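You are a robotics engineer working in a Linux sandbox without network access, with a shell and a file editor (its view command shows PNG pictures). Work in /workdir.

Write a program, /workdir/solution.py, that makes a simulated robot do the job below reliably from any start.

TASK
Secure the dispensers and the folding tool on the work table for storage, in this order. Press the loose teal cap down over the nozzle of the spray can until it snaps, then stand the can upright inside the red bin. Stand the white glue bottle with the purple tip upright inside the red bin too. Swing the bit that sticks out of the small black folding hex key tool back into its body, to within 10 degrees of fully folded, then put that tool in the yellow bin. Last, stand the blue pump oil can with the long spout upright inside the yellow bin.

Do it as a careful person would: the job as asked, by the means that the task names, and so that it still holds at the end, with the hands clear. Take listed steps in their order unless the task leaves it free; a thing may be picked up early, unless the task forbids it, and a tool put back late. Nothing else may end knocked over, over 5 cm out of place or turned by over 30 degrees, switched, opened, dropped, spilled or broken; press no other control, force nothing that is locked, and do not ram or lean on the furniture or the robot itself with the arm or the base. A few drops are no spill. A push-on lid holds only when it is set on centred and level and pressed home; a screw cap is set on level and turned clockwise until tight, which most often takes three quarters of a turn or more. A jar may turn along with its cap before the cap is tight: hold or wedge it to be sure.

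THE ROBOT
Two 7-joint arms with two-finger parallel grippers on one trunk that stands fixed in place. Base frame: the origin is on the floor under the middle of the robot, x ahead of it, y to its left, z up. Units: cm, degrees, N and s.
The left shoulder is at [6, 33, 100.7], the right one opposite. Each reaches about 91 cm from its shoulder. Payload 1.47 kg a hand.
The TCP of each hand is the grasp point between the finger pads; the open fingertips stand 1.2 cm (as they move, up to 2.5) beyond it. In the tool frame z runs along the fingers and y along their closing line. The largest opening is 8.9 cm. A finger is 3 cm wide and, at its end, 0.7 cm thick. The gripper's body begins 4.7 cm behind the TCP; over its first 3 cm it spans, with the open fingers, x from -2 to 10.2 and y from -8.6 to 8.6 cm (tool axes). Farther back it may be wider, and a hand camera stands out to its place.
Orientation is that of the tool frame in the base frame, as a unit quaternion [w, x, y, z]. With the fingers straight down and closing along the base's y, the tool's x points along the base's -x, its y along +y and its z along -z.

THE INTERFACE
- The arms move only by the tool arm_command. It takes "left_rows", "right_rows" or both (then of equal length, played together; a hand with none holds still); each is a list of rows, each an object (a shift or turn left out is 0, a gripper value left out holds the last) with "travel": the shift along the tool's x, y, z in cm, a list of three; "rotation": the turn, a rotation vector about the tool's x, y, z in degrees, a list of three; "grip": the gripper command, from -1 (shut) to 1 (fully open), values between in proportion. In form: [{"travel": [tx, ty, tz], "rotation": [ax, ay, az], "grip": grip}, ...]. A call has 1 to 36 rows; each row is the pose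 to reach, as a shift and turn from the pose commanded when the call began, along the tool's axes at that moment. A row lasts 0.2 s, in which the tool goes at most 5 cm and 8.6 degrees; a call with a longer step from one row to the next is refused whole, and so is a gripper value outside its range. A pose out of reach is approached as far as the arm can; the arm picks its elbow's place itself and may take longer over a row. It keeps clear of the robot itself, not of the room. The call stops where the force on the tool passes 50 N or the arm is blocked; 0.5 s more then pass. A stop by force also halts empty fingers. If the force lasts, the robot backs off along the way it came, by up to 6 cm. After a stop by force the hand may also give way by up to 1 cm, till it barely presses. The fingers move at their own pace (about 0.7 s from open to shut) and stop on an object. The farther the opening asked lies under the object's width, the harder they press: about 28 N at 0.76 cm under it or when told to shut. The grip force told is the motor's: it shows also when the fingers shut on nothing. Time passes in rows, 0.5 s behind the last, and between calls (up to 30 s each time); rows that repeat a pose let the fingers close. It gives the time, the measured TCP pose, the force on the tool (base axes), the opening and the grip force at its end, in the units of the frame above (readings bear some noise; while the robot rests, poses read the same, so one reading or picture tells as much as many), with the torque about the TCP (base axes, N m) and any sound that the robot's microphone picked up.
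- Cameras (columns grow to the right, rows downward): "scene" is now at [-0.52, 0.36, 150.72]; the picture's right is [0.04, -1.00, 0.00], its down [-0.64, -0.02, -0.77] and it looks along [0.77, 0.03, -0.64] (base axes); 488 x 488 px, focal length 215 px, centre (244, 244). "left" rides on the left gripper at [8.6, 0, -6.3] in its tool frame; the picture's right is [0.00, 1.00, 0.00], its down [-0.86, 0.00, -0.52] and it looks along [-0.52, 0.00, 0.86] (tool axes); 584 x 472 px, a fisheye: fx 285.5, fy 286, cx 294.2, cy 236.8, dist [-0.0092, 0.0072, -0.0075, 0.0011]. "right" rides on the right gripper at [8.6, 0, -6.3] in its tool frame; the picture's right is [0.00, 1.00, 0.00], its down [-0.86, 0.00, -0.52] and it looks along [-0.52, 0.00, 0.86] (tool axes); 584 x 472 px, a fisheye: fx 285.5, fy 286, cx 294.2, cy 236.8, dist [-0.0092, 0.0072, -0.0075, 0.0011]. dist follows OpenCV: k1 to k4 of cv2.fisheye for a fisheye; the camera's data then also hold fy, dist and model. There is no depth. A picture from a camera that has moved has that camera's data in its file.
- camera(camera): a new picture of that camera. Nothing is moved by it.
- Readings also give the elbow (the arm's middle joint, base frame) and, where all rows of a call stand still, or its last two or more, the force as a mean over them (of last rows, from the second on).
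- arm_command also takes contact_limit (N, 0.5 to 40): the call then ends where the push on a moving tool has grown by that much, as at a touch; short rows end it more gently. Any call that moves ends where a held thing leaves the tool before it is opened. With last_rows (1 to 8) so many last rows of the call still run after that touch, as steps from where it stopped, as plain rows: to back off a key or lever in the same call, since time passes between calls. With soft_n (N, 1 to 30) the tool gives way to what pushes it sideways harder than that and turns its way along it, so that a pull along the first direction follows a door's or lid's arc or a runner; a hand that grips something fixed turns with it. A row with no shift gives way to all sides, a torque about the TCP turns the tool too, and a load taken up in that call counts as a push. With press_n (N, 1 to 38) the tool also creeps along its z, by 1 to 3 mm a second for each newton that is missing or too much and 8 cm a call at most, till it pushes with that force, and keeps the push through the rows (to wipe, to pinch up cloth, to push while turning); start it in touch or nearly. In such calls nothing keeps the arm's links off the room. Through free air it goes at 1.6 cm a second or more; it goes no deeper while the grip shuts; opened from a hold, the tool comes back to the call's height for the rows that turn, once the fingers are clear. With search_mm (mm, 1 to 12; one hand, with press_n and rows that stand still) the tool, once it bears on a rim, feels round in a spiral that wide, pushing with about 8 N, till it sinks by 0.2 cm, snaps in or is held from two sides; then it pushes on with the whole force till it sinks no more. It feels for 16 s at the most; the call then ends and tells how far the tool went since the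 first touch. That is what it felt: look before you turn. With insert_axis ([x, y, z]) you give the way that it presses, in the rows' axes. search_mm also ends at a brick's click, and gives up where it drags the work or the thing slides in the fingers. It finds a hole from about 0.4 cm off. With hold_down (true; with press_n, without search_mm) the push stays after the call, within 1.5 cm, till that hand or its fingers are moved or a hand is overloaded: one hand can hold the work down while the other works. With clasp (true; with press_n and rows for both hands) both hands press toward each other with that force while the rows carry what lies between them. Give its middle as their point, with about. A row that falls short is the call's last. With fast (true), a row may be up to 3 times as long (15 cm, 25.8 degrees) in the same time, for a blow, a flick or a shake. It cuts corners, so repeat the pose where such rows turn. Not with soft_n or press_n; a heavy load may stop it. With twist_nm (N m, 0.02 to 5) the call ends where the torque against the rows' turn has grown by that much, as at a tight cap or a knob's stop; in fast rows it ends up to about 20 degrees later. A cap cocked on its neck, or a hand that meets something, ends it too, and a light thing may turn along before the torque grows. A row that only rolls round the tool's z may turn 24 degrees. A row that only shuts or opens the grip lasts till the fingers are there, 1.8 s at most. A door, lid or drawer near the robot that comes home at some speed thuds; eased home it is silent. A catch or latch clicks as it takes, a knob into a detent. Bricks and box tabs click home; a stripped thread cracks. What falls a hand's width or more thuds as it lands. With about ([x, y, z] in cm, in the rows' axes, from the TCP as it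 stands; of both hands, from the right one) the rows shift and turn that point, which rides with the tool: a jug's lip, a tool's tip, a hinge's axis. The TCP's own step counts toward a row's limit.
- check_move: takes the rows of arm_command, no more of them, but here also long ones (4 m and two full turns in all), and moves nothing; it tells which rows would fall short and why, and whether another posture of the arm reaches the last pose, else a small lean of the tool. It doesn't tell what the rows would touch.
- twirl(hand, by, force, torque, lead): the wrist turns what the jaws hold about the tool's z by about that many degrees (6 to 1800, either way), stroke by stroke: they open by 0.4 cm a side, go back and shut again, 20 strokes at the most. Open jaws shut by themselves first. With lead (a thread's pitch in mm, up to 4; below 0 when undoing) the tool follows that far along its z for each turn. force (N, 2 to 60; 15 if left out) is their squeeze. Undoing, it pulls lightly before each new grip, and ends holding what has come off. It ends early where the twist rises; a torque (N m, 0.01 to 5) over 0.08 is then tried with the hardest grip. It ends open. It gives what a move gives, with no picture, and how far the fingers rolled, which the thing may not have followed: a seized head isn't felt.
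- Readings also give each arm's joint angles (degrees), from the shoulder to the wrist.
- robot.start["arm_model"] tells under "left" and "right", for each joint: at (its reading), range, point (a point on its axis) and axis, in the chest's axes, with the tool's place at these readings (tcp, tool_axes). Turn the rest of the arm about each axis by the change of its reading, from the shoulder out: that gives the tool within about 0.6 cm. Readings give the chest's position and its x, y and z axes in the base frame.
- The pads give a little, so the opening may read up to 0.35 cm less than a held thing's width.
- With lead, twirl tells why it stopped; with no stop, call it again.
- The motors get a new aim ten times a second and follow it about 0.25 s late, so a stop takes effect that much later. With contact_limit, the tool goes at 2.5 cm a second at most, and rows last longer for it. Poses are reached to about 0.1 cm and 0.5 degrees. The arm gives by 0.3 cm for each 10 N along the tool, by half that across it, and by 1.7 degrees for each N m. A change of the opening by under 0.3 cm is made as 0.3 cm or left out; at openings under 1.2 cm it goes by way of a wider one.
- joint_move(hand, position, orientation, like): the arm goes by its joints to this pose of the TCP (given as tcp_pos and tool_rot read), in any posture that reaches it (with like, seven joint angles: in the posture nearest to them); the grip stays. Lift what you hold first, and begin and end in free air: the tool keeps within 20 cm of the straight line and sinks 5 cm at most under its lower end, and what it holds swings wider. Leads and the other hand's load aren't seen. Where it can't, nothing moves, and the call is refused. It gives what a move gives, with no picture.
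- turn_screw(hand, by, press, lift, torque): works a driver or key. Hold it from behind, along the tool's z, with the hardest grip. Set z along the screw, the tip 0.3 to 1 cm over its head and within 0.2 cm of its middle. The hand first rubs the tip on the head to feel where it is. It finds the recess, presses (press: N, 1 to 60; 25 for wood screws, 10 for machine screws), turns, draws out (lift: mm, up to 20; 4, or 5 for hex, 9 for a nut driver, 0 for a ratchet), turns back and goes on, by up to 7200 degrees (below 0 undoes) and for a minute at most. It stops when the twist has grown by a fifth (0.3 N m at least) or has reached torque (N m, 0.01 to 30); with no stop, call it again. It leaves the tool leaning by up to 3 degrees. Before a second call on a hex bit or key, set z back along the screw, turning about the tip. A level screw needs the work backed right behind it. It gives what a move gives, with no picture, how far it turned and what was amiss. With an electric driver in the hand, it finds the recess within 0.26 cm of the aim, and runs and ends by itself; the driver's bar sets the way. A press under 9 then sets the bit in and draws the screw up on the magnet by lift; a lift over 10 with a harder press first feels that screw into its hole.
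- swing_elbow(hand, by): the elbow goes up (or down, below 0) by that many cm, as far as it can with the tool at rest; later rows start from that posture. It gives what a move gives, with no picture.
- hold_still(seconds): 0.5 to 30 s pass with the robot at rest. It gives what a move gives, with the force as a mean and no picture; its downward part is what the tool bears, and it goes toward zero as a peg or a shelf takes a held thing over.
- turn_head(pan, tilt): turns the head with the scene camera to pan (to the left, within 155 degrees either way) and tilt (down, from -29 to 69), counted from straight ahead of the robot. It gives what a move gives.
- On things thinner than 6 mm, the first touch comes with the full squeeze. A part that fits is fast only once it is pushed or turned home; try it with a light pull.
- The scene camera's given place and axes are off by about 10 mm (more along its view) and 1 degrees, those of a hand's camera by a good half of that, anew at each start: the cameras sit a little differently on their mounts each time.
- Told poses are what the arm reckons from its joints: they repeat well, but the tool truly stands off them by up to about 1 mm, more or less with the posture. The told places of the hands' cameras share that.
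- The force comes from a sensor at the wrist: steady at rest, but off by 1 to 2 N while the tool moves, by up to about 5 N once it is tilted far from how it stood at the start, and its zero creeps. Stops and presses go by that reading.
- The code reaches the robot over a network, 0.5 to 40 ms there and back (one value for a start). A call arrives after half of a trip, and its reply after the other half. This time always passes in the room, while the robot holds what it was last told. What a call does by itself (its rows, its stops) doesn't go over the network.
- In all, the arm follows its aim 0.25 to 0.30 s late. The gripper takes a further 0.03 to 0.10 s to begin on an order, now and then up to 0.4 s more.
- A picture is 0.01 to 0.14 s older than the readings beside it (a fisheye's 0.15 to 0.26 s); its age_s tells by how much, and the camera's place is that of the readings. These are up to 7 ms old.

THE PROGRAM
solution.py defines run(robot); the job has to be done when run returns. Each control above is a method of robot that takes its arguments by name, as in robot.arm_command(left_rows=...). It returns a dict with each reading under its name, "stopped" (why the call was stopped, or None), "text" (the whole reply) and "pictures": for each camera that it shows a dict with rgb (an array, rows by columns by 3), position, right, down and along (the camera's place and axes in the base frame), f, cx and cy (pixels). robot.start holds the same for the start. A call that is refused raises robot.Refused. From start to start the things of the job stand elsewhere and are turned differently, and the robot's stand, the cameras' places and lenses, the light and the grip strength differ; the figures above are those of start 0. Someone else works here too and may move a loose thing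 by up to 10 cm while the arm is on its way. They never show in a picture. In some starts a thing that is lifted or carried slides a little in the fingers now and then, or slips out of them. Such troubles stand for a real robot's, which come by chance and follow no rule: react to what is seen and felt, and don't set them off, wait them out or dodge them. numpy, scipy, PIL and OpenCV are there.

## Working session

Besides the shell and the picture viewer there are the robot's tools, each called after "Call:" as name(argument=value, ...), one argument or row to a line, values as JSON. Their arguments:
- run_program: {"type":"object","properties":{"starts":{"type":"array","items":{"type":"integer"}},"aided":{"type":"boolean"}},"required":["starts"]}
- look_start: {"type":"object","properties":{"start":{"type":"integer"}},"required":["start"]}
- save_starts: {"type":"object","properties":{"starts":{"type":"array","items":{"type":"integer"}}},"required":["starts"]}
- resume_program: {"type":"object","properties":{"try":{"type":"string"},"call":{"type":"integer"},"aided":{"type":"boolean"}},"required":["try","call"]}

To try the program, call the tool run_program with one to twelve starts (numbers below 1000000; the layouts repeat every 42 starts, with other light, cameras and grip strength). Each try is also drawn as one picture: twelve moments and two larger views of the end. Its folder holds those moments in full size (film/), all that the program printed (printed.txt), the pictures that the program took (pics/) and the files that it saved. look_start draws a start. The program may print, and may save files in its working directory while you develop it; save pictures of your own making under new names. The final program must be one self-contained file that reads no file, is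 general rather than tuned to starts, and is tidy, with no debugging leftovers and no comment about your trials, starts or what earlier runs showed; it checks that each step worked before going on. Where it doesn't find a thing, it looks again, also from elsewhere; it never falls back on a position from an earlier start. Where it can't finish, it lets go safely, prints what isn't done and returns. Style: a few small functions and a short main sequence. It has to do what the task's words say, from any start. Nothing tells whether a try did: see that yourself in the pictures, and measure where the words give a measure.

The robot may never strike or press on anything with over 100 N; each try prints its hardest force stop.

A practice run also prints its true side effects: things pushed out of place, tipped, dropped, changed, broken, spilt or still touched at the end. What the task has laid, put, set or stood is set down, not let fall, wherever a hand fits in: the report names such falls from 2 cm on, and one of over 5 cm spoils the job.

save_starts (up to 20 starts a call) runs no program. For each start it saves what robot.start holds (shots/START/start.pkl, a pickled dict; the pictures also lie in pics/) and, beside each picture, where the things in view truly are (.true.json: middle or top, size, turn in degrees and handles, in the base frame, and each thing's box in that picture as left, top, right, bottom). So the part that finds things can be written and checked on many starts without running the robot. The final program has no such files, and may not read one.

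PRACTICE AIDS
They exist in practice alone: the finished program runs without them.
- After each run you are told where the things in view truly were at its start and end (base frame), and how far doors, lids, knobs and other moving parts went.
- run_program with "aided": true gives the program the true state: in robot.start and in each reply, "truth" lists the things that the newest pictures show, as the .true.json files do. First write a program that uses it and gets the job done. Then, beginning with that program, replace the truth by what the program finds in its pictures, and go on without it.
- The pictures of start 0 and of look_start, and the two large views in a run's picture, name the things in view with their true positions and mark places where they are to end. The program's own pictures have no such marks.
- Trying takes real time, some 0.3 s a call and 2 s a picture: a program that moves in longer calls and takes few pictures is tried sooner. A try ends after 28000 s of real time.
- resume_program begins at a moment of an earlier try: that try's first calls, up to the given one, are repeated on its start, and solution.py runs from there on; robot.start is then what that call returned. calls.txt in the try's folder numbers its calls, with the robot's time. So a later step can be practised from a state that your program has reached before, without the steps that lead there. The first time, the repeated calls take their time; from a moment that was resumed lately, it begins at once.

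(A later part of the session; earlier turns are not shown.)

```bash
cd /workdir; cat src/c_hand.py src/d_arm.py src/e_rig.py src/f_plan.py
```

```text
def finger_reach(opening):
    """How far the fingertips stand beyond the TCP; they swing out as they shut."""
    return np.sqrt(5.5 ** 2 - (opening / 2 - .9) ** 2) - 3.0


def hand_parts(opening):
    """The hand as convex parts of eight corners each, in the tool frame; the fingers come first."""
    def level(x0, x1, y0, y1, z):
        return [(x0, y0, z), (x0, y1, z), (x1, y0, z), (x1, y1, z)]

    pad, tip, knee = opening / 2, finger_reach(opening), 5.6 + opening / 3
    finger = [level(-1.5, 1.5, pad, pad + .75, tip) + level(-1.5, 1.5, pad, pad + 1.6, tip - 1.6),
              level(-1.5, 1.5, pad, pad + 1.6, tip - 1.6) + level(-1.5, 1.5, pad, pad + 1.8, tip - 4.6),
              level(-1.2, 1.2, pad, pad + 1.8, tip - 4.6) + level(-1.2, 1.2, 2, knee, tip - 7.2)]
    body = [level(-2.6, 2.7, -5, 5, -4.6) + level(-3, 3.2, -5.3, 5.3, -9.5),
            level(-3, 3.2, -5.3, 5.3, -9.5) + level(-3.8, 3.8, -4.4, 4.4, -15),
            level(-1.2, 1.2, -knee, knee, tip - 7.2) + level(-1.2, 1.2, -5.5, 5.5, -9.5),
            level(-6, -3, -2, 2, -8.1) + level(-6, -3, -2, 2, -12),
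            level(8.8, 10, -1.8, 1.8, -6.2) + level(6.7, 11.4, -1.8, 1.8, -9.3),
            level(3, 10, -1.5, 1.5, -10.1) + level(3, 8, -1.5, 1.5, -12.5),
            level(-4.5, 4.5, -4.5, 4.5, -15) + level(-5.5, 5.5, -5.5, 5.5, -28)]
    return np.concatenate([finger, np.array(finger) * [1, -1, 1], body])


@functools.cache
def hand_points(opening):
    """Points on the hand's skin, close enough together to test for collisions."""
    skin = []
    for part in hand_parts(opening):
        grid = part.reshape(2, 2, 2, 3)
        for axis in range(3):
            near, far = grid.take(0, axis), grid.take(1, axis)
            grid = np.linspace(near, far, 2 + int(abs(far - near).max() / 1.2), axis=axis)
        skin += [grid.take([0, -1], axis).reshape(-1, 3) for axis in range(3)]
    return np.unique(np.vstack(skin).round(2), axis=0)


class Arm:
    """The kinematics of one arm, held with its elbow up."""

    def __init__(self, start, hand):
        model = start['arm_model'][hand]
        chest, tool = shift(*start['chest position']), shift(*model['tcp'])
        chest[:3, :3] = np.transpose(start['chest axes'])
        tool[:3, :3] = Rotation.from_matrix(np.transpose(model['tool_axes'])).as_matrix()
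        self.at, self.tool = np.array(model['at']), chest @ tool
        self.points = place(chest, model['point'])
        self.axes = np.array(model['axis']) @ chest[:3, :3].T
        self.sign = np.sign(self.points[0, 1])

    def azimuth(self, pose):
        offset = pose[..., :3, 3] - self.points[0]
        return np.degrees(np.arctan2(offset[..., 1], offset[..., 0]))

    def forward(self, joints):
        """Tool poses and Jacobians for a stack of joint angles."""
        pose, points, axes = np.tile(np.eye(4), (len(joints), 1, 1)), [], []
        for point, axis, angles in zip(self.points, self.axes, (joints - self.at).T):
            points.append(place(pose, [point])[:, 0])
            axes.append(pose[:, :3, :3] @ axis)
            step = np.tile(np.eye(4), (len(joints), 1, 1))
            step[:, :3, :3] = Rotation.from_rotvec(np.outer(angles, axis), degrees=True).as_matrix()
            step[:, :3, 3] = point - step[:, :3, :3] @ point
            pose = pose @ step
        pose = pose @ self.tool
        swing = np.cross(axes, pose[:, :3, 3] - np.array(points)) / 30
        return pose, np.concatenate([swing, axes], 2).transpose(1, 2, 0)

    def solve(self, poses):
        """Joint angles for a stack of poses, and their margin to stops and singular postures."""
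        joints = np.tile([0., 20, 0, 100, 0, 70, 0], (len(poses), 1))
        joints[:, 0] = self.azimuth(poses) * self.axes[0, 2]
        for _ in range(24):
            now, jacobian = self.forward(joints)
            jacobian[:, :, 2] = 0
            twist = Rotation.from_matrix(poses[:, :3, :3] @ now[:, :3, :3].transpose(0, 2, 1))
            error = np.c_[(poses - now)[:, :3, 3] / 30, twist.as_rotvec()]
            normal = jacobian.transpose(0, 2, 1) @ jacobian + 1e-3 * np.eye(7)
            step = np.linalg.solve(normal, jacobian.transpose(0, 2, 1) @ error[..., None])[..., 0]
            joints += np.degrees(step) / np.maximum(1, 2.5 * abs(step).max(1, keepdims=True))
        joints = (joints + 180) % 360 - 180
        j = joints.T
        margin = np.min([j[1] + 70, j[3] - 30, 160 - j[3], 110 - abs(j[4]), j[5] - 10, 150 - j[5],
                         172 - abs(j[6]), 2 * (22 + self.sign * poses[:, 1, 3])], 0)
        return joints, np.where(np.linalg.norm(error, axis=1) < .005, margin, -99)


# ---------------------------------------------------------------- moving

def angle(a, b):
    """By how much two poses, or stacks of poses, are turned against each other."""
    return np.degrees(np.arccos(np.clip(((a * b)[..., :3, :3].sum((-1, -2)) - 1) / 2, -1, 1)))


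def mileage(poses):
    """How far along a way each of its poses lies; a turn of 1.7 degrees counts as a cm."""
    steps = np.maximum(apart(poses[1:], poses[:-1]), angle(poses[1:], poses[:-1]) / 1.7)
    return np.r_[0, np.cumsum(steps + 1e-5)]


def spread(poses, count):
    """So many evenly spaced poses on the straight ways from the first of the poses to the last."""
    marks, found = mileage(poses), np.tile(np.eye(4), (count, 1, 1))
    at = np.linspace(0, marks[-1], count)
    found[:, :3, :3] = Slerp(marks, Rotation.from_matrix(poses[:, :3, :3]))(at).as_matrix()
    found[:, :3, 3] = np.transpose([np.interp(at, marks, line) for line in poses[:, :3, 3].T])
    return found


def path(poses, step=4.0):
    """Rows that lead through the poses, at most step cm apart."""
    poses = np.array(poses)
    return spread(poses, int(mileage(poses)[-1] / step) + 2)[1:]


class Hand:
    """One arm with its gripper and its camera."""

    def __init__(self, robot, side):
        self.robot, self.side, self.arm = robot, side, Arm(robot.start, side)
        self.mount, self.heard = np.zeros(6), ''
        self.load = None    # the name of what the hand holds, and its grasp
        self.sag = 0        # how much lower than gripped it may hang
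        self.read(robot.start)

    def read(self, reply):
        w, *xyz = reply[self.side + '_tool_rot']
        self.pose = shift(*reply[self.side + '_tcp_pos'])
        self.pose[:3, :3] = Rotation.from_quat([*xyz, w]).as_matrix()
        self.opening, self.reply = reply[self.side + '_grip_width'], reply
        self.force = np.array(reply[self.side + '_ft_force'])
        self.heard += reply['text'].partition('heard:')[2]
        return reply['stopped']

    def command(self, rows, **options):
        return self.read(self.robot.arm_command(**{self.side + '_rows': rows}, **options))

    def follow(self, rows, **options):
        """Go through the poses, one in each row; gives the reason if the arm was stopped."""
        for first in range(0, len(rows), 32):
            part = np.concatenate([path([self.pose, rows[first]], 4.5)[:-1], rows[first:first + 32]])
            steps = np.linalg.inv(self.pose) @ part
            twists = Rotation.from_matrix(steps[:, :3, :3]).as_rotvec(degrees=True)
            stopped = self.command([{'travel': pose[:3, 3].tolist(), 'rotation': twist.tolist()}
                                    for pose, twist in zip(steps, twists)], **options)
            if stopped or mileage(np.array([self.pose, part[-1]]))[-1] > 4:
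                return stopped or 'out of reach'

    def glide(self, *poses, step=4.0, **options):
        return self.follow(path([self.pose, *poses], step), **options)

    def swing(self, pose):
        """Go by the joints to a pose in free air."""
        *xyz, w = Rotation.from_matrix(pose[:3, :3]).as_quat()
        joints = self.arm.solve(pose[None])[0][0]
        try:
            stopped = self.read(self.robot.joint_move(hand=self.side, position=pose[:3, 3].tolist(),
                                                      orientation=[w, *xyz], like=joints.tolist()))
        except self.robot.Refused:
            way = self.arm.forward(np.linspace(self.reply[self.side + '_joint angles'], joints, 16))[0]
            way[:, 2, 3] = np.maximum(way[:, 2, 3], min(self.pose[2, 3], pose[2, 3]))
            stopped = self.glide(*way[1:-1], pose)
        if stopped and 'force' in stopped:
            raise Trouble(f'the {self.side} arm has met something on its way')
        return stopped

    def grip(self, opening):
        self.command([{'grip': float(np.clip(opening / 8.89 * 2 - 1, -1, 1))}])

    def rest(self):
        self.read(self.robot.hold_still(seconds=.5))

    def look(self, hidden=None):
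        self.rest()
        picture = self.robot.camera(camera=self.side)['pictures'][self.side]
        return View(picture, self.mount, self.opening, hidden)


# ---------------------------------------------------------------- planning

# The room a thing takes, as upright rounded boxes: x, y, half length, half width, radius, top.
WALLS = [(0, 7.4, 11.5, .4, 0, 12.6), (0, -7.4, 11.5, .4, 0, 12.6), (-11.2, 0, .8, 7.4, 0, 12.6),
         (11.5, 0, .4, 7.4, 0, 6.8), (11.5, 6.6, .4, 1, 0, 12.6), (11.5, -6.6, .4, 1, 0, 12.6)]
SOLIDS = {
    'cap': [(0, 0, 0, 0, 3.3, 4.6)],
    'can': [(0, 0, 0, 0, 3.35, 16.2)],
    'capped can': [(0, 0, 0, 0, 3.35, 17.6)],
    'glue': [(0, 0, 0, 0, 3.4, 12.5), (0, 0, 0, 0, 1.5, 17.5)],
    'tool': [(0, 0, 4.1, 2.1, 0, 2.3), (6, 0, 2, 0, .4, 1.5)],
    'oil can': [(0, 0, 0, 0, 3.9, 9), (3, 0, 3, 0, .8, 13.2), (-6, 0, 6, 0, .6, 18.7)],
    'red bin': WALLS + [(-8.3, 0, 0, 4, 1.7, 1.5)],
    'yellow bin': WALLS,
}
# The points of a carried thing that may meet something.
BULK = {
    'cap': lathe((3.3, 0), (3.3, 4.6)),
    'can': lathe((3.35, 0), (2, 0), (3.35, 13), (1, 16.2)),
    'capped can': lathe((3.35, 0), (2, 0), (3.35, 17.6)),
    'glue': np.vstack([lathe((2.2, 0), (1, 0), (2.2, 10), (.2, 17.5)) + [x, 0, 0] for x in (-1.2, 1.2)]),
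    'tool': np.vstack([np.mgrid[-4.1:4.1:9j, -2.05:2.05:5j, 0:2.2:2j].reshape(3, -1).T,
                       np.linspace(HINGE, HINGE + [4.7, 0, 0], 4)]),
    'oil can': np.vstack([lathe((3.9, 0), (2.5, 0), (3.9, 7)), SPOUT - [0, 0, .4],
                          block((.2, .7, 2.4), (.2, .7, 12)) + [6.5, 0, 0]]),
}
HOVER = 6.5     # a hand comes down straight from so far above a grasp
OVER_BIN = 15.5     # and from so far above a place in a bin
BACK = shift(z=-5)  # it comes to a fallen thing from so far back along its fingers
LOW = 2.8       # a load is carried so far above whatever is under it
ABOVE = 15      # the hand that folds the tool comes down from so far above
NEAR = 15      # a thing so near another may be in the way to it
CLEAR = 27      # so far above the table a hand is over everything

Grasp = namedtuple('Grasp', 'pose width cost')


def grasp_at(x, lowest, heading, tilt, width, cost=0.0):
    """A grasp whose fingertips come down to the height lowest."""
    drop = finger_reach(width) * np.cos(np.radians(tilt)) + 1.5 * np.sin(np.radians(tilt))
    return Grasp(shift(x, 0, lowest + drop) @ pointing(heading, tilt), width, cost + tilt / 200)


def press_at(height, tilt):
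    """The shut fingertips on top of something."""
    return Grasp(shift(z=height) @ pointing(0, tilt) @ shift(min(tilt, 1.5), 0, -finger_reach(0)), 0, tilt / 100)


GRASPS = {
    'cap': [grasp_at(0, .7, 0, tilt, 6.2) for tilt in (0, 15, 30, 45, 60, 75)],
    'can': [grasp_at(0, 10.3, 0, tilt, 6.6) for tilt in (0, 20)],
    'capped can': [grasp_at(0, lowest, 0, tilt, 6.6)
                   for lowest, tilt in ((11.6, 0), (11.9, 15), (12.3, 30), (12.6, 40))],
    'glue': [grasp_at(-1.2, 7.9, 0, 30, 4.2), grasp_at(-.6, 7.5, 0, 45, 4.2), grasp_at(0, 11.2, 0, 0, 3.2, .5),
             grasp_at(-.6, 10.6, 0, 15, 3.4, .4), grasp_at(-.6, 9.9, 0, 30, 3.7, .3)]
    + [grasp_at(0, 12.9, heading, tilt, 3, 1.5) for heading in (0, 60, 120) for tilt in (10, 40)],
    'tool': [grasp_at(-.7, .4, heading, tilt, 4.1, .6 - tilt / 50 * (heading / 90 - 1))
             for heading in (0, 180) for tilt in (0, 10, 20, 30)],
    'oil can': [grasp_at(-1.6, lowest, 0, tilt, .9) for lowest, tilt in ((13, 0), (13, 15), (13.7, 30))]
    + [grasp_at(-1.6, lowest, 180, tilt, .9) for lowest, tilt in ((13, 0), (12.7, 15), (12.4, 30), (12.2, 45))]
    + [grasp_at(.5, 9.55, 180, tilt, 3.9, 1.2) for tilt in (35, 50)],
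}
# A tool on its back is held by its tail, as its bit folds in from above.
TAIL_GRASPS = [grasp_at(-2.3, .3, 0, tilt, 4.1) for tilt in (30, 40, 50)]
# Where a fallen thing is gripped to stand it up: frames on its axis, with its width there.
NECKS = {'capped can': [(shift(z=13), 6.6), (shift(z=15), 6.4), (shift(z=10), 6.6)],
         'glue': [(shift(z=13.9), 3), (shift(z=14.7), 3), (shift(z=8.5), 6.6)],
         'oil can': [(shift(*SPOUT[0]) @ turn(y=-30), .9), (shift(*SPOUT[1]) @ turn(y=-45), .9)]}
PRESSES = [press_at(17.7, tilt) for tilt in (0, 15, 30, 45)]


def options(pairs):
    """A stack of poses and their costs."""
    poses, costs = zip(*pairs)
    return np.array(poses), np.array(costs, float)


def stances(name, pose):
    """Poses as which a thing may be taken: it is round, or it rights itself between the pads."""
    if name in ROUND:
        return options((pose @ turn(z=yaw), 0) for yaw in range(0, 360, 10))
    most = 32 if name == 'oil can' else 24
    return options((pose @ turn(z=side + yaw), abs(yaw) / 15)
                   for side in ((0, 180) if name == 'glue' else (0,)) for yaw in range(-most, most + 1, 8))


def slots(name, pose):
    """Poses for a thing on or in its target; they leave room for the thing that follows."""
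    if name == 'cap':
        return stances(name, pose @ shift(z=CAP_SEAT))
    floor = pose @ shift(z=BIN_FLOOR)
    if name == 'tool':
        return options((floor @ shift(x, y, 4.1 * np.sin(np.radians(abs(dip)))) @ turn(z=yaw) @ turn(y=dip),
                        abs(dip) / 40 - abs(x) / 15)
                       for x in (-4, 4.5, 5.5) for y in (-1.8, -.9, 0, .9, 1.8)
                       for yaw in range(0, 360, 15) for dip in (-10, 0, 10))
    if name == 'oil can':
        pairs = [(shift(x, y) @ turn(z=yaw)) for x in (-5.5, -4.5, -3.5, 3.5, 4.5, 5.5, 6.3)
                 for y in (-1.5, 0, 1.5) for yaw in range(0, 360, 12)]
        return options((floor @ spot, max(0, *abs(place(spot, SPOUT)[-1, :2]) - [11, 6.8]) / 5) for spot in pairs)
    xs = (6.2, 6.8) if name == 'capped can' else (-2.4, -1.7)
    return options((floor @ shift(x, y) @ turn(z=yaw), abs(y) / 20)
                   for x in xs for y in (-2, 0, 2) for yaw in range(0, 360, 15))


def room(points, things, wall):
    """For each row of points, how far it stays from the things and the wall (3 cm at most)."""
    gaps = np.minimum(points[..., 1] - wall, 3)
    for name, pose in things.items():
        near = (points[..., 2] < pose[2, 3] + 22) & (abs(points[..., 0] - pose[0, 3]) < 17) \
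            & (abs(points[..., 1] - pose[1, 3]) < 17)
        x, y, z = place(np.linalg.inv(pose), points[near]).T
        for at_x, at_y, length, width, radius, top in SOLIDS[name]:
            aside = np.hypot(np.maximum(abs(x - at_x) - length, 0), np.maximum(abs(y - at_y) - width, 0))
            gaps[near] = np.minimum(gaps[near], np.maximum(aside - radius, abs(z - top / 2) - top / 2))
    return gaps.min(-1)


def merits_of(bench, hand, poses, skin, things, rises):
    """How well a hand fits at each pose and is at ease so far above it; -inf where it is not."""
    margin, merits = np.full(len(poses), 20.), np.full(len(poses), -np.inf)
    for rise in rises:
        margin[margin > 0] = np.minimum(margin[margin > 0], hand.arm.solve(shift(z=rise) @ poses[margin > 0])[1])
        if not (margin > 0).any():
            return merits
    points = place(poses[margin > 0], skin).astype(np.float32)
    gaps = room(points, things, bench.wall)
    fits = (gaps > .35) & (points[..., 2].min(1) > bench.height - .05)
    beyond = np.maximum(points[..., 0].max(1) - poses[margin > 0, 0, 3] - 6, 0)
    merits[margin > 0] = np.where(fits, 2 * np.sqrt(np.clip(gaps, 0, 2)) - beyond / 25, -np.inf)
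    return merits + margin / 25


def rate(bench, hand, choices, grasp, skin, things, hover=HOVER):
    """The poses in which a hand can hold a thing at these choices, and their merits."""
    poses = choices[0] @ grasp.pose
    merits = merits_of(bench, hand, poses, skin, things, (hover, 0)) - choices[1] - grasp.cost
    return poses[merits > -np.inf], merits[merits > -np.inf]


def best_move(starts, goals):
    """The merit and the two poses of the best move from rated starts to rated goals, or None."""
    a, b = starts[0][:, None], goals[0][None]
    merits = starts[1][:, None] + goals[1] - angle(a, b) / 120 - apart(a, b) / 60
    if merits.size:
        i, j = np.unravel_index(np.argmax(merits), merits.shape)
        return merits[i, j], starts[0][i], goals[0][j]


def leaning(pose):
    """An upright frame at a pose whose x points to where the pose's z leans."""
    return shift(*pose[:3, 3]) @ turn(z=np.degrees(np.arctan2(pose[1, 2], pose[0, 2])))


def neck_grasps(name, pose, neck, width):
    """Grasps of a fallen thing, each as it is taken and as it is held in the end, and their costs.

    Until the thing is half up, its neck may pivot between fingers that close on a level line.
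    """
    frame, skin = leaning(pose @ neck) @ turn(y=lean_of(pose @ neck)), hand_points(width + 2)
    kinds = [(roll, 0) for roll in range(-90, 91, 30)] + [(0, lean_of(pose) / 2)]
    hands, costs = options(
        ([frame @ turn(z=roll) @ pointing(0, tilt) @ turn(z=flip) @ shift(z=past - finger_reach(width))
          for tilt in (first, first - lag)], abs(roll) / 90 + lag / 35 - 2 * past)
        for (roll, lag), first, flip, past in itertools.product(kinds, range(0, 91, 15), (0, 180), (1.2, .5)))
    fine = room(place(hands, skin[skin[:, 2] < -1]), {name: pose}, -200).min(1) > .1
    return np.linalg.inv(pose) @ hands[fine], costs[fine]


def rightings(name, pose, floor):
    """Ways on which a fallen thing comes upright with its foot kept low, and their costs."""
    frame, floor = leaning(pose), max(floor, place(pose, BULK[name][:48])[:, 2].min())
    for slide, side, yaw, rest in itertools.product((-2, 0, 3, 7), (-2, 0, 2), range(-90, 91, 30), (0, 9)):
        rise = turn(y=rest - lean_of(pose))
        goal = frame @ shift(slide, side) @ turn(z=yaw) @ rise @ np.linalg.inv(frame) @ pose
        way = spread(np.array([pose, goal]), 7)
        way[1:, 2, 3] += floor + .5 - place(way[1:], BULK[name])[..., 2].min(1)
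        yield way, np.hypot(slide, side) / 15 + abs(yaw) / 150 + rest / 12


def skin_of(name, grasp, opening):
    """The points of a hand and of the thing that it carries."""
    return np.vstack([hand_points(opening), place(np.linalg.inv(grasp.pose), BULK[name])])


def column(arm, pose, top):
    """Poses from a pose up to the height top, drawn in or out as far as the arm needs."""
    heights = np.linspace(0, top - pose[2, 3], 2 + int(abs(top - pose[2, 3]) / 4))[1:]
    bearing = np.radians(arm.azimuth(pose))
    pulls = sorted(np.arange(-15, 26), key=abs)
    poses = np.array([[shift(-pull * np.cos(bearing), -pull * np.sin(bearing), height) @ pose
                       for pull in pulls] for height in heights])
    margins = arm.solve(poses.reshape(-1, 4, 4))[1].reshape(len(heights), -1)
    needed = np.minimum(np.minimum(heights - HOVER, 6)[:, None], margins.max(1, keepdims=True))
    return [row[np.argmax(fine)] for row, fine in zip(poses, margins >= needed)]


def arc(arm, a, b):
    """Poses from a to b that turn about the upright the way round that the wrist allows."""
    def heading(pose):
        return (yaw_of(pose @ turn(z=90)) + 90 - arm.azimuth(pose) + 180) % 360 - 180 + arm.azimuth(pose)

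    swing = heading(b) - heading(a)
    unturned = spread(np.array([a, spun(b, -swing)]), 50)
    return np.array([spun(pose, yaw) for pose, yaw in zip(unturned, np.linspace(0, swing, 50))])


def spun(pose, yaw):
    """A pose turned about the upright through its own origin."""
    return shift(*pose[:3, 3]) @ turn(z=yaw) @ shift(*-pose[:3, 3]) @ pose


def shortfall(poses, skin, skyline):
    """How much higher each pose would have to be for its skin to stay over a skyline."""
    points = place(poses, skin)
    cells = np.clip((points[..., :2] - GRID[0, 0]).round().astype(int), 0, np.subtract(skyline.shape, 1))
    return (skyline[cells[..., 0], cells[..., 1]] - points[..., 2]).max(1)


def low_way(poses, skin, skyline):
    """Rows along the poses that keep as low as the skyline lets them and come down straight at the end."""
    way, heights = poses.copy(), poses[:, 2, 3] + shortfall(poses, skin, skyline)
    way[:, 2, 3] = 0
    marks = mileage(way)
    heights[[0, -1]] = np.maximum(heights, poses[:, 2, 3])[[0, -1]]
    way[:, 2, 3] = (heights - 2 * np.maximum(abs(marks[:, None] - marks) - 1, 0)).max(1)
    return np.concatenate([path([poses[0], *way]), way[-1:], path([way[-1], poses[-1]])])
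```

```bash
cd /workdir; cat src/g_bench.py; cat dev/log.py; cat dev/drop.py; cat dev/sum.sh; cat dev/ed.py; cat dev/benches.py
```

```text
# ---------------------------------------------------------------- the work table

# Poses of the left hand for an overview, from the table's front edge: position, heading and
# tilt. The right hand mirrors them.
OVERVIEW = [((6, 12, 35), -45, 15), ((10, 14, 34), -30, 50), ((14, 28, 34), 45, 10),
            ((8, 44, 35), 35, 42), ((0, 33, 40), 0, 25)]
GRID = np.dstack(np.mgrid[10:110., -90:80.])
SEEN = .55      # the share of its outline that must show for a thing to count as found
SEEN_AGAIN = .35    # and the share that will do where it was expected
FALLEN = 11     # a thing that leans by more does not stand


class Bench:
    """The two hands and what is known of the table before them."""

    def __init__(self, robot):
        self.hands = Hand(robot, 'left'), Hand(robot, 'right')
        self.things = {}    # the pose of each thing
        self.blocked = []   # the poses that a hand could not get to
        self.height = self.area = self.wall = self.free = self.clutter = None

    def other(self, hand):
        return self.hands[hand is self.hands[0]]

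    def heard(self, sound):
        return any(sound in hand.heard for hand in self.hands)

    def park(self, hand):
        pose = shift(36, 42 * hand.arm.sign, 112) @ pointing(15 * hand.arm.sign, 5)
        if apart(hand.pose, pose) > 2:
            hand.swing(pose)

    def views_from(self, hand, poses):
        self.park(self.other(hand))
        views = []
        for pose in poses:
            hand.swing(pose)
            views.append(hand.look())
        return views

    def overview(self, hand):
        front, sign = np.clip(self.area[0], 33, 50), hand.arm.sign
        return self.views_from(hand, [shift(front + x, sign * y, self.height + z) @ pointing(sign * heading, tilt)
                                      for (x, y, z), heading, tilt in OVERVIEW])

    def survey(self):
        """Calibrate the cameras, measure the table and get a first idea of where things are."""
        for hand in self.hands:
            hand.glide(shift(z=max(0, 112 - hand.pose[2, 3])) @ hand.pose)
        first = self.views_from(self.hands[0], [shift(40, y, 112) @ pointing(0, 35) for y in (10, 22, 34)])
        self.measure_top(first, calibrate(first)[1])
        views, points = [], []
        for hand in self.hands:
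            own = self.overview(hand)
            hand.mount, seen = calibrate(own)
            views, points = views + own, points + [seen]
        bare = self.measure_top(views, np.vstack(points))
        for name in ('red bin', 'yellow bin', 'oil can', 'glue', 'cap', 'can', 'tool'):
            self.things[name], quality = recognise(name, views, self.height, self.area, self.taken(name))
            if quality < SEEN_AGAIN:
                self.locate(name)
        self.free, self.clutter = self.free_spots(bare), self.measure_clutter(views)

    def measure_top(self, views, points):
        """Find the table's height, its edges and the wall on its right; gives where it is bare."""
        self.height = table_height(points)
        x, y = GRID.transpose(2, 0, 1)
        bare = share(views, 'wood', np.dstack([x, y, 0 * x + self.height])) > .35
        top = cv2.morphologyEx(bare.astype(np.uint8), cv2.MORPH_OPEN, np.ones((7, 7), np.uint8))
        _, labels, sizes, _ = cv2.connectedComponentsWithStats(top)
        top = labels == 1 + np.argmax(sizes[1:, cv2.CC_STAT_AREA])
        front = np.percentile([line[on].min() for line, on in zip(x.T, top.T) if on.any()], 15)
        right = np.percentile([line[on].min() for line, on in zip(y, top) if on.any()], 20)
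        self.area, self.wall = (front, front + 55, right, 70), right - 7
        return bare

    def free_spots(self, bare):
        """Places on the table with no clutter near them."""
        for pose in self.taken(None):
            bare |= np.linalg.norm(GRID - pose[:2, 3], axis=2) < 5
        free = cv2.erode(bare.astype(np.uint8), cv2.getStructuringElement(cv2.MORPH_ELLIPSE, (13, 13)))
        return GRID[::3, ::3][free[::3, ::3] > 0]

    def measure_clutter(self, views):
        """How high other things stand among the job's: as high as no view sees the table through them."""
        x, y = GRID.transpose(2, 0, 1)
        feet, span = np.dstack([x, y, 0 * x + self.height]), [pose[1, 3] for pose in self.things.values()]
        hidden = np.array([share(views, 'wood', feet + [0, 0, z]) < .3 for z in range(1, 30)])
        known = binary_fill_holes(room(feet[:, :, None], self.things, -200) < 3)
        among = (x > self.area[0] + 3) & (y > min(span)) & (y < max(span)) & ~known
        tops = np.maximum(np.cumprod(hidden, 0).sum(0), 1.2 * hidden[:17].sum(0)) * among
        return cv2.dilate(cv2.medianBlur(np.uint8(tops), 3), np.ones((7, 7), np.uint8))

    def skyline(self, name):
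        """For each cell of GRID, the height that a thing has to stay over while it is carried."""
        points = np.moveaxis(np.mgrid[10:110., -90:80., 0:22.], 0, -1) + [0, 0, self.height]
        blocked = room(points[..., None, :], self.without(name), -200) < 1.8
        return self.height + LOW + np.maximum((blocked * np.arange(-1, 21)).max(2), self.clutter)

    def taken(self, name):
        """The poses of the small things other than this one."""
        return [pose for other, pose in self.things.items() if other != name and 'bin' not in other]

    def without(self, *names):
        return {name: pose for name, pose in self.things.items() if name not in names}

    def spot(self, name, views, radius, least=SEEN):
        """A thing's pose if the views show it on the table within a radius of where it was, else None."""
        was, limits = upright(name, self.things[name]), np.reshape(self.area, (2, 2)) + [-3, 3]
        was[2, 3] = self.floor(name)
        area = np.ravel([np.clip(np.clip(at, *ends) + [-radius, radius], *ends) for at, ends in zip(was[:2, 3], limits)])
        pose, quality = recognise(name, views, was[2, 3], area, [] if 'bin' in name else self.taken(name), was)
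        if name in TARGETS and len(views) > 1 and quality < .8:
            fallen, better = recognise_fallen(name, views, was[2, 3], area)
            plain = better > max(quality + .04, least + (.1 if name == 'tool' else -.1))
            if plain and lean_of(fallen) > (50 if name == 'cap' else FALLEN):
                return fallen
        stayed = apart(pose, self.things[name]) < 1.8 and 'bin' not in name
        return pose if quality > (SEEN_AGAIN if stayed else least) else None

    def note(self, name, pose):
        """Take down a thing's new pose; what is in a bin goes along with it."""
        motion = pose @ np.linalg.inv(self.things[name])
        if 'bin' in name and angle(pose, self.things[name]) < 90:
            for other in [other for other in self.things if self.inside(other, name)]:
                self.things[other] = upright(other, motion @ self.things[other])
        self.things[name] = pose

    def inside(self, name, container):
        x, y, _ = (np.linalg.inv(self.things[container]) @ self.things[name])[:3, 3]
        return 'bin' not in name and abs(x) < 10 and abs(y) < 6

    def stowed(self, name):
        return self.inside(name, 'red bin') or self.inside(name, 'yellow bin')

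    def floor(self, name):
        return self.height + BIN_FLOOR * self.stowed(name)

    def views_over(self, name, aside):
        """Two views down on a thing, taken so far to either side of it."""
        middle = place(self.things[name], [(0, 0, 8 * (name in NECKS))])[0]
        hand, chosen = self.hands[int(middle[1] < -2)], []
        over = shift(*middle[:2], self.height + CLEAR) @ turn(z=hand.arm.azimuth(shift(*middle)))
        for side in (aside, -aside):
            poses = np.array([over @ shift(-aside - back, side) @ pointing(0, tilt)
                              for back in (-3, 3, 9, -10, 16) for tilt in (28, 15, 42, 0)])
            poses[:, 1, 3] = np.maximum(poses[:, 1, 3], self.wall + 11)
            chosen.append(poses[np.argmax(np.minimum(hand.arm.solve(poses)[1], 8))])
        return self.views_from(hand, chosen)

    def look_at(self, name):
        """Find a thing near where it was, from more sides unless it plainly stands; gives the views."""
        views = []
        for aside in 6.5, 11:
            views += self.views_over(name, aside)
            if (pose := self.spot(name, views, 2.3 * aside)) is not None:
                self.note(name, pose)
                if lean_of(pose) < FALLEN or len(views) > 2:
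                    return views

    def locate(self, name):
        """Find a thing anew, if need be anywhere on the table; gives the views of it."""
        if views := self.look_at(name):
            return views
        pose = self.spot(name, sum(map(self.overview, self.hands), []), 70, SEEN / 2)
        if pose is not None:
            self.note(name, pose)
            if views := self.look_at(name):
                return views
        raise Trouble(f'the {name} cannot be found')


def upright(name, pose):
    return shift(*pose[:3, 3]) @ turn(z=0 if name in ROUND else yaw_of(pose))
# development logging, wrapped round the program's functions
import pickle,time,traceback
np.set_printoptions(precision=2,suppress=True,linewidth=150)
LOG=open('log.txt','w'); TRUTH={}; KEYS={}; REC=[]; NOW=[0]; CALLS=[0]
def lg(*a):
    print(f'[{CALLS[0]} {NOW[0]:.0f}s]',*a,file=LOG,flush=True)
def tname(t):
    n=t['name']
    if n=='parts bin': return 'yellow bin' if t['centre'][1]>20 else 'red bin'
    return {'lid':'cap','contact cleaner can':'can','glue bottle':'glue','oil can':'oil can','folding hex key tool':'tool'}.get(n)
def tpose(n):
    t=TRUTH.get('can' if n=='capped can' else n)
    if not t: return None
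    P=shift(*t['centre'][:2],t['foot_top_z'][0])@turn(z=t['yaw'])
    return P@{'oil can':shift(2.9),'tool':turn(z=90),'red bin':turn(z=-90),'yellow bin':turn(z=-90)}.get(n,np.eye(4))
class Spy:
    def __init__(s,r): s.r=r; s.start=r.start; s.Refused=r.Refused; s.note(r.start,'start')
    def note(s,o,k):
        NOW[0]=o.get('time_s',NOW[0])
        for t in o.get('truth') or []:
            if t['name'].startswith('fold-out'): TRUTH['bit']=t
            if 'now' in t and 'key' in t['name']: KEYS[t['name']]=t['now']
            if 'centre' in t and 'size' in t and tname(t): TRUTH[tname(t)]=t
        st=o.get('stopped'); hd=o['text'].partition('heard:')[2].strip()
        if st and 'changed by as much' not in st or hd: lg('  !!',k,st and st[:60],hd.split('\n')[0])
        for w in ('short','out of reach'):
            if w in o['text']: lg('  !! text',[l for l in o['text'].split('\n') if w in l][0][:200]); break
    def __getattr__(s,k):
        def f(**kw):
            try: o=getattr(s.r,k)(**kw)
            except s.r.Refused as e: CALLS[0]+=1; lg('  !! refused',k,str(e)[:300]); raise
            CALLS[0]+=1; s.note(o,k); return o
        return f
_View=View.__init__
def _vi(s,picture,mount,opening,load=None):
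    _View(s,picture,mount,opening,load); s.args=(picture,np.array(mount),opening,load); s.call=CALLS[0]
View.__init__=_vi
_rem=View.remount
def _rm(s,m): _rem(s,m); s.mount=np.array(m)
View.remount=_rm
_rec=recognise
def recognise(name,views,height,area,taken,expected=None):
    p,q=_rec(name,views,height,area,taken,expected); T=tpose(name); e=''
    if T is not None: e=f"err {(p-T)[:2,3]}"+('' if name in ROUND else f" {(yaw_of(p)-yaw_of(T)+180)%360-180:.1f}")+f" ttilt {TRUTH['can' if name=='capped can' else name]['tilt']}"
    f='' if name in ROUND else f"face {facing(name,p,views):.2f}/{facing(name,p@turn(z=180),views):.2f} yaw {yaw_of(p):.0f} tilt {np.degrees(np.arccos(min(1,p[2,2]))):.0f}"
    if name=='tool': f+=f' bit {bit_sign(views,p):.2f} keys {key_sign(views,p,-1):.2f} tbit {TRUTH.get("bit",{}).get("now")}'
    lg(f'  see {name} n{len(views)} q {q:.2f} {p[:3,3]}',f,'' if expected is None else f'moved {apart(p,expected):.1f}',e)
    REC.append(dict(name=name,calls=[v.call for v in views],height=height,area=area,taken=taken,expected=expected,true=T,truth=dict(TRUTH),pose=p,q=q))
    for v in views: VIEWS[v.call]=(v.args[0],v.mount,*v.args[2:])
    return p,q
VIEWS={}
def wrap(name,fmt=None):
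    f=globals()[name]
    def g(*a,**k):
        t=time.process_time()
        try: r=f(*a,**k)
        except Exception as e:
            lg(name,'raised',repr(e)); raise
        lg(name,fmt(r,*a) if fmt else '',f'({time.process_time()-t:.0f}s)'); return r
    globals()[name]=g
def hs(h): return f"{h.side[0]} {h.pose[:3,3]} w {h.opening} F {h.force} q {np.round(h.reply[h.side+'_joint angles']).astype(int)}"
def gi(n,g): return [k for k,x in enumerate(GRASPS[n]+TAIL_GRASPS) if x.pose is g.pose]
wrap('plan',lambda r,b,n,spots,*a:f"{n} {getattr(spots,'__name__','folding')} "+(f"{r[0].side} grasp {gi(n,r[1])} gap {room(place(r[2],hand_points(r[1].width+2))[None],b.without(n),b.wall)[0]:.1f}" if r else 'NONE'))
wrap('pick',lambda r,b,n,h,*a:hs(h)); wrap('carry',lambda r,b,h,*a:hs(h)); wrap('set_down',lambda r,b,h,*a:f'{r} {hs(h)}')
wrap('press_cap',lambda r,b:str(b.heard('snap'))); wrap('fold',lambda r,b,*a:f"{r} bit {TRUTH.get('bit',{}).get('now')} keys {list(KEYS.values())} depth {DEPTH}"); wrap('make_room'); wrap('put_home',lambda r,*a:str(r)); wrap('put_aside')
_ch=check_hold
def check_hold(b,h,*k):
    n,g=h.load; T=tpose(n)
    lg('  hold',n,h.side[0],'w',h.opening,'F',h.force,'z',round(h.pose[2,3]-g.pose[2,3]-b.height,2))
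    return _ch(b,h,*k)
_wt=way_to
def way_to(b,h,goal):
    rows=_wt(b,h,goal); f=(rows@np.linalg.inv(h.load[1].pose))[:,:3,3]-[b.area[0],0,b.height]
    lg(f"  way {h.load[0]} rows {len(rows)} high {(f[:,2]>6).sum()} top {f[:,2].max():.0f} x {f[0,0]:.0f}/{f[:,0].max():.0f}/{f[-1,0]:.0f} m {h.arm.solve(rows)[1].min():.0f}"); return rows
_lg=let_go
def let_go(b,h,*a,**k):
    lg('  let_go',h.load[0],'w',h.opening,'z',round(height_of(b,h),2),'at',h.pose[:2,3]); return _lg(b,h,*a,**k)
_sv=Bench.survey
def _s(b):
    _sv(b); lg('height',round(b.height,2),'area',np.array(b.area),'free',len(b.free),[h.mount for h in b.hands])
Bench.survey=_s
_run=run
def run(robot):
    t=time.time()
    try: _run(Spy(robot))
    except Exception: traceback.print_exc(file=LOG); LOG.flush(); raise
    finally:
        lg('real',round(time.time()-t)); pickle.dump((REC,VIEWS),open('rec.pkl','wb'))
_rf=recognise_fallen
MID={'glue':(0,0,8.75),'oil can':(-2.9,0,9.3),'capped can':(0,0,8.1),'cap':(0,0,2.3),'tool':(0,0,1.1)}
def recognise_fallen(name,views,*a):
    p,q=_rf(name,views,*a); t=TRUTH.get('can' if name=='capped can' else name)
    lg(f'  see fallen {name} n{len(views)} q {q:.2f} lean {lean_of(p):.0f}',t and f"ttilt {t['tilt']} err {place(p,[MID[name]])[0]-t['centre']}"); return p,q
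wrap('plan_righting',lambda r,b,n,*a:r and f"{n} {r[0].side} w {r[1].width} tilts {(180-lean_of(r[2][[0,3,-1]])).round()} slope {np.degrees(np.arcsin(r[2][0,2,1])):.0f} m {r[0].arm.solve(r[2])[1].min():.0f}")
wrap('drag',lambda r,b,n,h,p,pull:f'{h.side} pull {pull[:2,3]} tilt {180-lean_of(p):.0f}'); wrap('grab',lambda r,b,n,h,*a:hs(h)); wrap('stand_up')
_rf2=recognise_fallen
def recognise_fallen(name,views,height,area):
    REC.append(dict(name=name,fallen=True,calls=[v.call for v in views],height=height,area=area,truth=dict(TRUTH),t=TRUTH.get('can' if name=='capped can' else name),true=None))
    for v in views: VIEWS[v.call]=(v.args[0],v.mount,*v.args[2:])
    return _rf2(name,views,height,area)
DEPTH=[0]
_sw=sweep
def sweep(p,frame):
    lg(f'  sweep at {frame[:3,3]} pitch {np.degrees(np.arcsin(frame[2,0])):.0f} yaw {np.degrees(np.arctan2(-frame[0,1],frame[1,1])):.0f}'); g=p.glide; DEPTH[0]=None
    def glide(*a,**k):
        r=g(*a,**k)
        if k.get('contact_limit')==4: DEPTH[0]=round(apart(frame@SWEEP[-1],p.pose),2)
        return r
    p.glide=glide
    try: return _sw(p,frame)
    finally: del p.glide

# experiment: topple things, then stand them up
def _truth(b,name):
    t=TRUTH.get('can' if name=='capped can' else name)
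    return t and f"tilt {t['tilt']} c {t['centre']}"
def _topple(b,name,rng):
    b.locate(name); at_bin=rng.random()<.45 and name!='cap'
    direct=at_bin and plan(b,name,homes); found=direct or plan(b,name,spare_spots)
    if not found: print(name,'no plan'); return
    h,g=found[:2]; pick(b,name,*found); goal=best_goal(b,h,homes if direct else spare_spots)
    if direct:
        rows=way_to(b,h,shift(z=LOW)@goal); z=(rows@np.linalg.inv(g.pose))[:,2,3]-b.height; hi=np.flatnonzero(z>7)
        k=rng.choice(hi) if len(hi) else len(rows)//2
        h.follow(rows[:k+1]); let_go(b,h); return 'bin'
    carry(b,h,shift(z=LOW)@goal); T=h.pose@np.linalg.inv(g.pose); P=None
    for _ in range(60):
        a=rng.uniform(-180,180); F=shift(*T[:3,3])@turn(z=a); t={'cap':62,'tool':66}.get(name,38)
        if name=='cap':  F=shift(*T[:3,3])@turn(z=yaw_of(h.pose)+rng.choice([0,180]))
        Q=F@turn(y=t)@np.linalg.inv(F)@h.pose; Q[2,3]+=b.height+1.5-min(place(Q@np.linalg.inv(g.pose),BULK[name])[:,2].min(),place(Q,hand_points(g.width+2))[:,2].min())
        tip=place(F,[(19 if name not in('cap','tool') else 6,0,3)])[0]
        if tip[0]>b.area[0]+3 and h.arm.solve(Q[None])[1][0]>5 and room(place(Q[None],hand_points(6)),b.without(name),b.wall)[0]>1 and room(place(F[None],np.linspace((0,0,3),(17,0,3),9)),b.without(name),b.wall)[0]>1: P=Q; break
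    if P is not None: h.glide(P,step=2)
    h.grip(min(8.89,g.width+3)); h.robot.hold_still(seconds=1); let_go(b,h,backward=True); return 'table'
def _recover(b,name):
    for k in range(4):
        if name!='cap': b.locate('red bin')
        V=b.locate(name); b.hands[0].rest(); lean=lean_of(b.things[name])
        print(f'   {name} seen lean {lean:.0f} n{len(V)}','BIN' if b.stowed(name) else '',_truth(b,name),f'call {CALLS[0]}')
        t=TRUTH.get('can' if name=='capped can' else name)
        REC.append(dict(name=name,drop=True,calls=[v.call for v in V],height=b.height,front=b.area[0],truth=dict(TRUTH),t=t,true=None,things=dict(b.things)))
        if lean<FALLEN: return k
        with contextlib.suppress(Lost):
            rearrange(b,name)
    raise Trouble('still down')
def _run(robot):
    b=Bench(robot); b.survey(); rng=np.random.default_rng(int(abs(b.things['glue'][1,3])*1000))
    for name in NAMES:
        try:
            if name=='capped can': cap_can(b)
            print(name,_topple(b,name,rng)); _recover(b,name)
        except Trouble as e:
            print(name,'trouble',e); clear_hands(b)
            if name in('cap','capped can'): return
NAMES=('glue','oil can','capped can')
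#!/bin/bash
# sum.sh RUN : the notable lines of each log
for d in /workdir/runs/$1_start*; do echo "== $(basename $d) $(tail -1 $d/log.txt)"; grep -E '!!|raised|fold False|drag |stand_up|make_room|set_down False|put_home False|press_cap False|Traceback' $d/log.txt | grep -v -E 'snap|(carry|set_down|put_aside|put_home|pick) raised Lost' | cut -c1-130; done
import sys
def sub(f,a,b):
    f='/workdir/src/'+f.removesuffix('.py')+'.py'; s=open(f).read(); assert s.count(a)==1,(f,s.count(a),a); open(f,'w').write(s.replace(a,b))
def between(f,a,z,b):
    f='/workdir/src/'+f.removesuffix('.py')+'.py'; s=open(f).read(); i=s.index(a); j=s.index(z,i+1) if z else len(s); open(f,'w').write(s[:i]+b+s[j:])
exec(open('/workdir/dev/load.py').read())
import os
class R: start=pickle.load(open('/workdir/shots/1/start.pkl','rb'))
def bench_of(s):
    """the bench after the survey of a start"""
    f=f'/tmp/bench_{s}.pkl'; b=Bench(R)
    if not os.path.exists(f):
        runs=[d for d in sorted(glob.glob(f'/workdir/runs/0[23]*_start{s}')) if os.path.exists(d+'/rec.pkl')]
        if not runs: return None
        REC,views=rec(runs[-1].split('/')[-1]); r=REC[0]; b.height=H=r['height']; b.area=r['area']; b.wall=b.area[2]-7; b.things={r['name']:r['pose'] for r in REC[:7]}
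        V=views(r); x,y=GRID.transpose(2,0,1); b.clutter,b.free=b.measure_clutter(V),b.free_spots(share(V,'wood',np.dstack([x,y,0*x+H]))>.35)
        pickle.dump({k:v for k,v in vars(b).items() if k!='hands'},open(f,'wb'))
    vars(b).update(pickle.load(open(f,'rb'))); return b
def before_tool(s):
    b=bench_of(s)
    if b: T=b.things; del T['cap'],T['can']; T['capped can']=T['red bin']@shift(6.5,0,.4); T['glue']=T['red bin']@shift(-2,0,.4)
    return b
```

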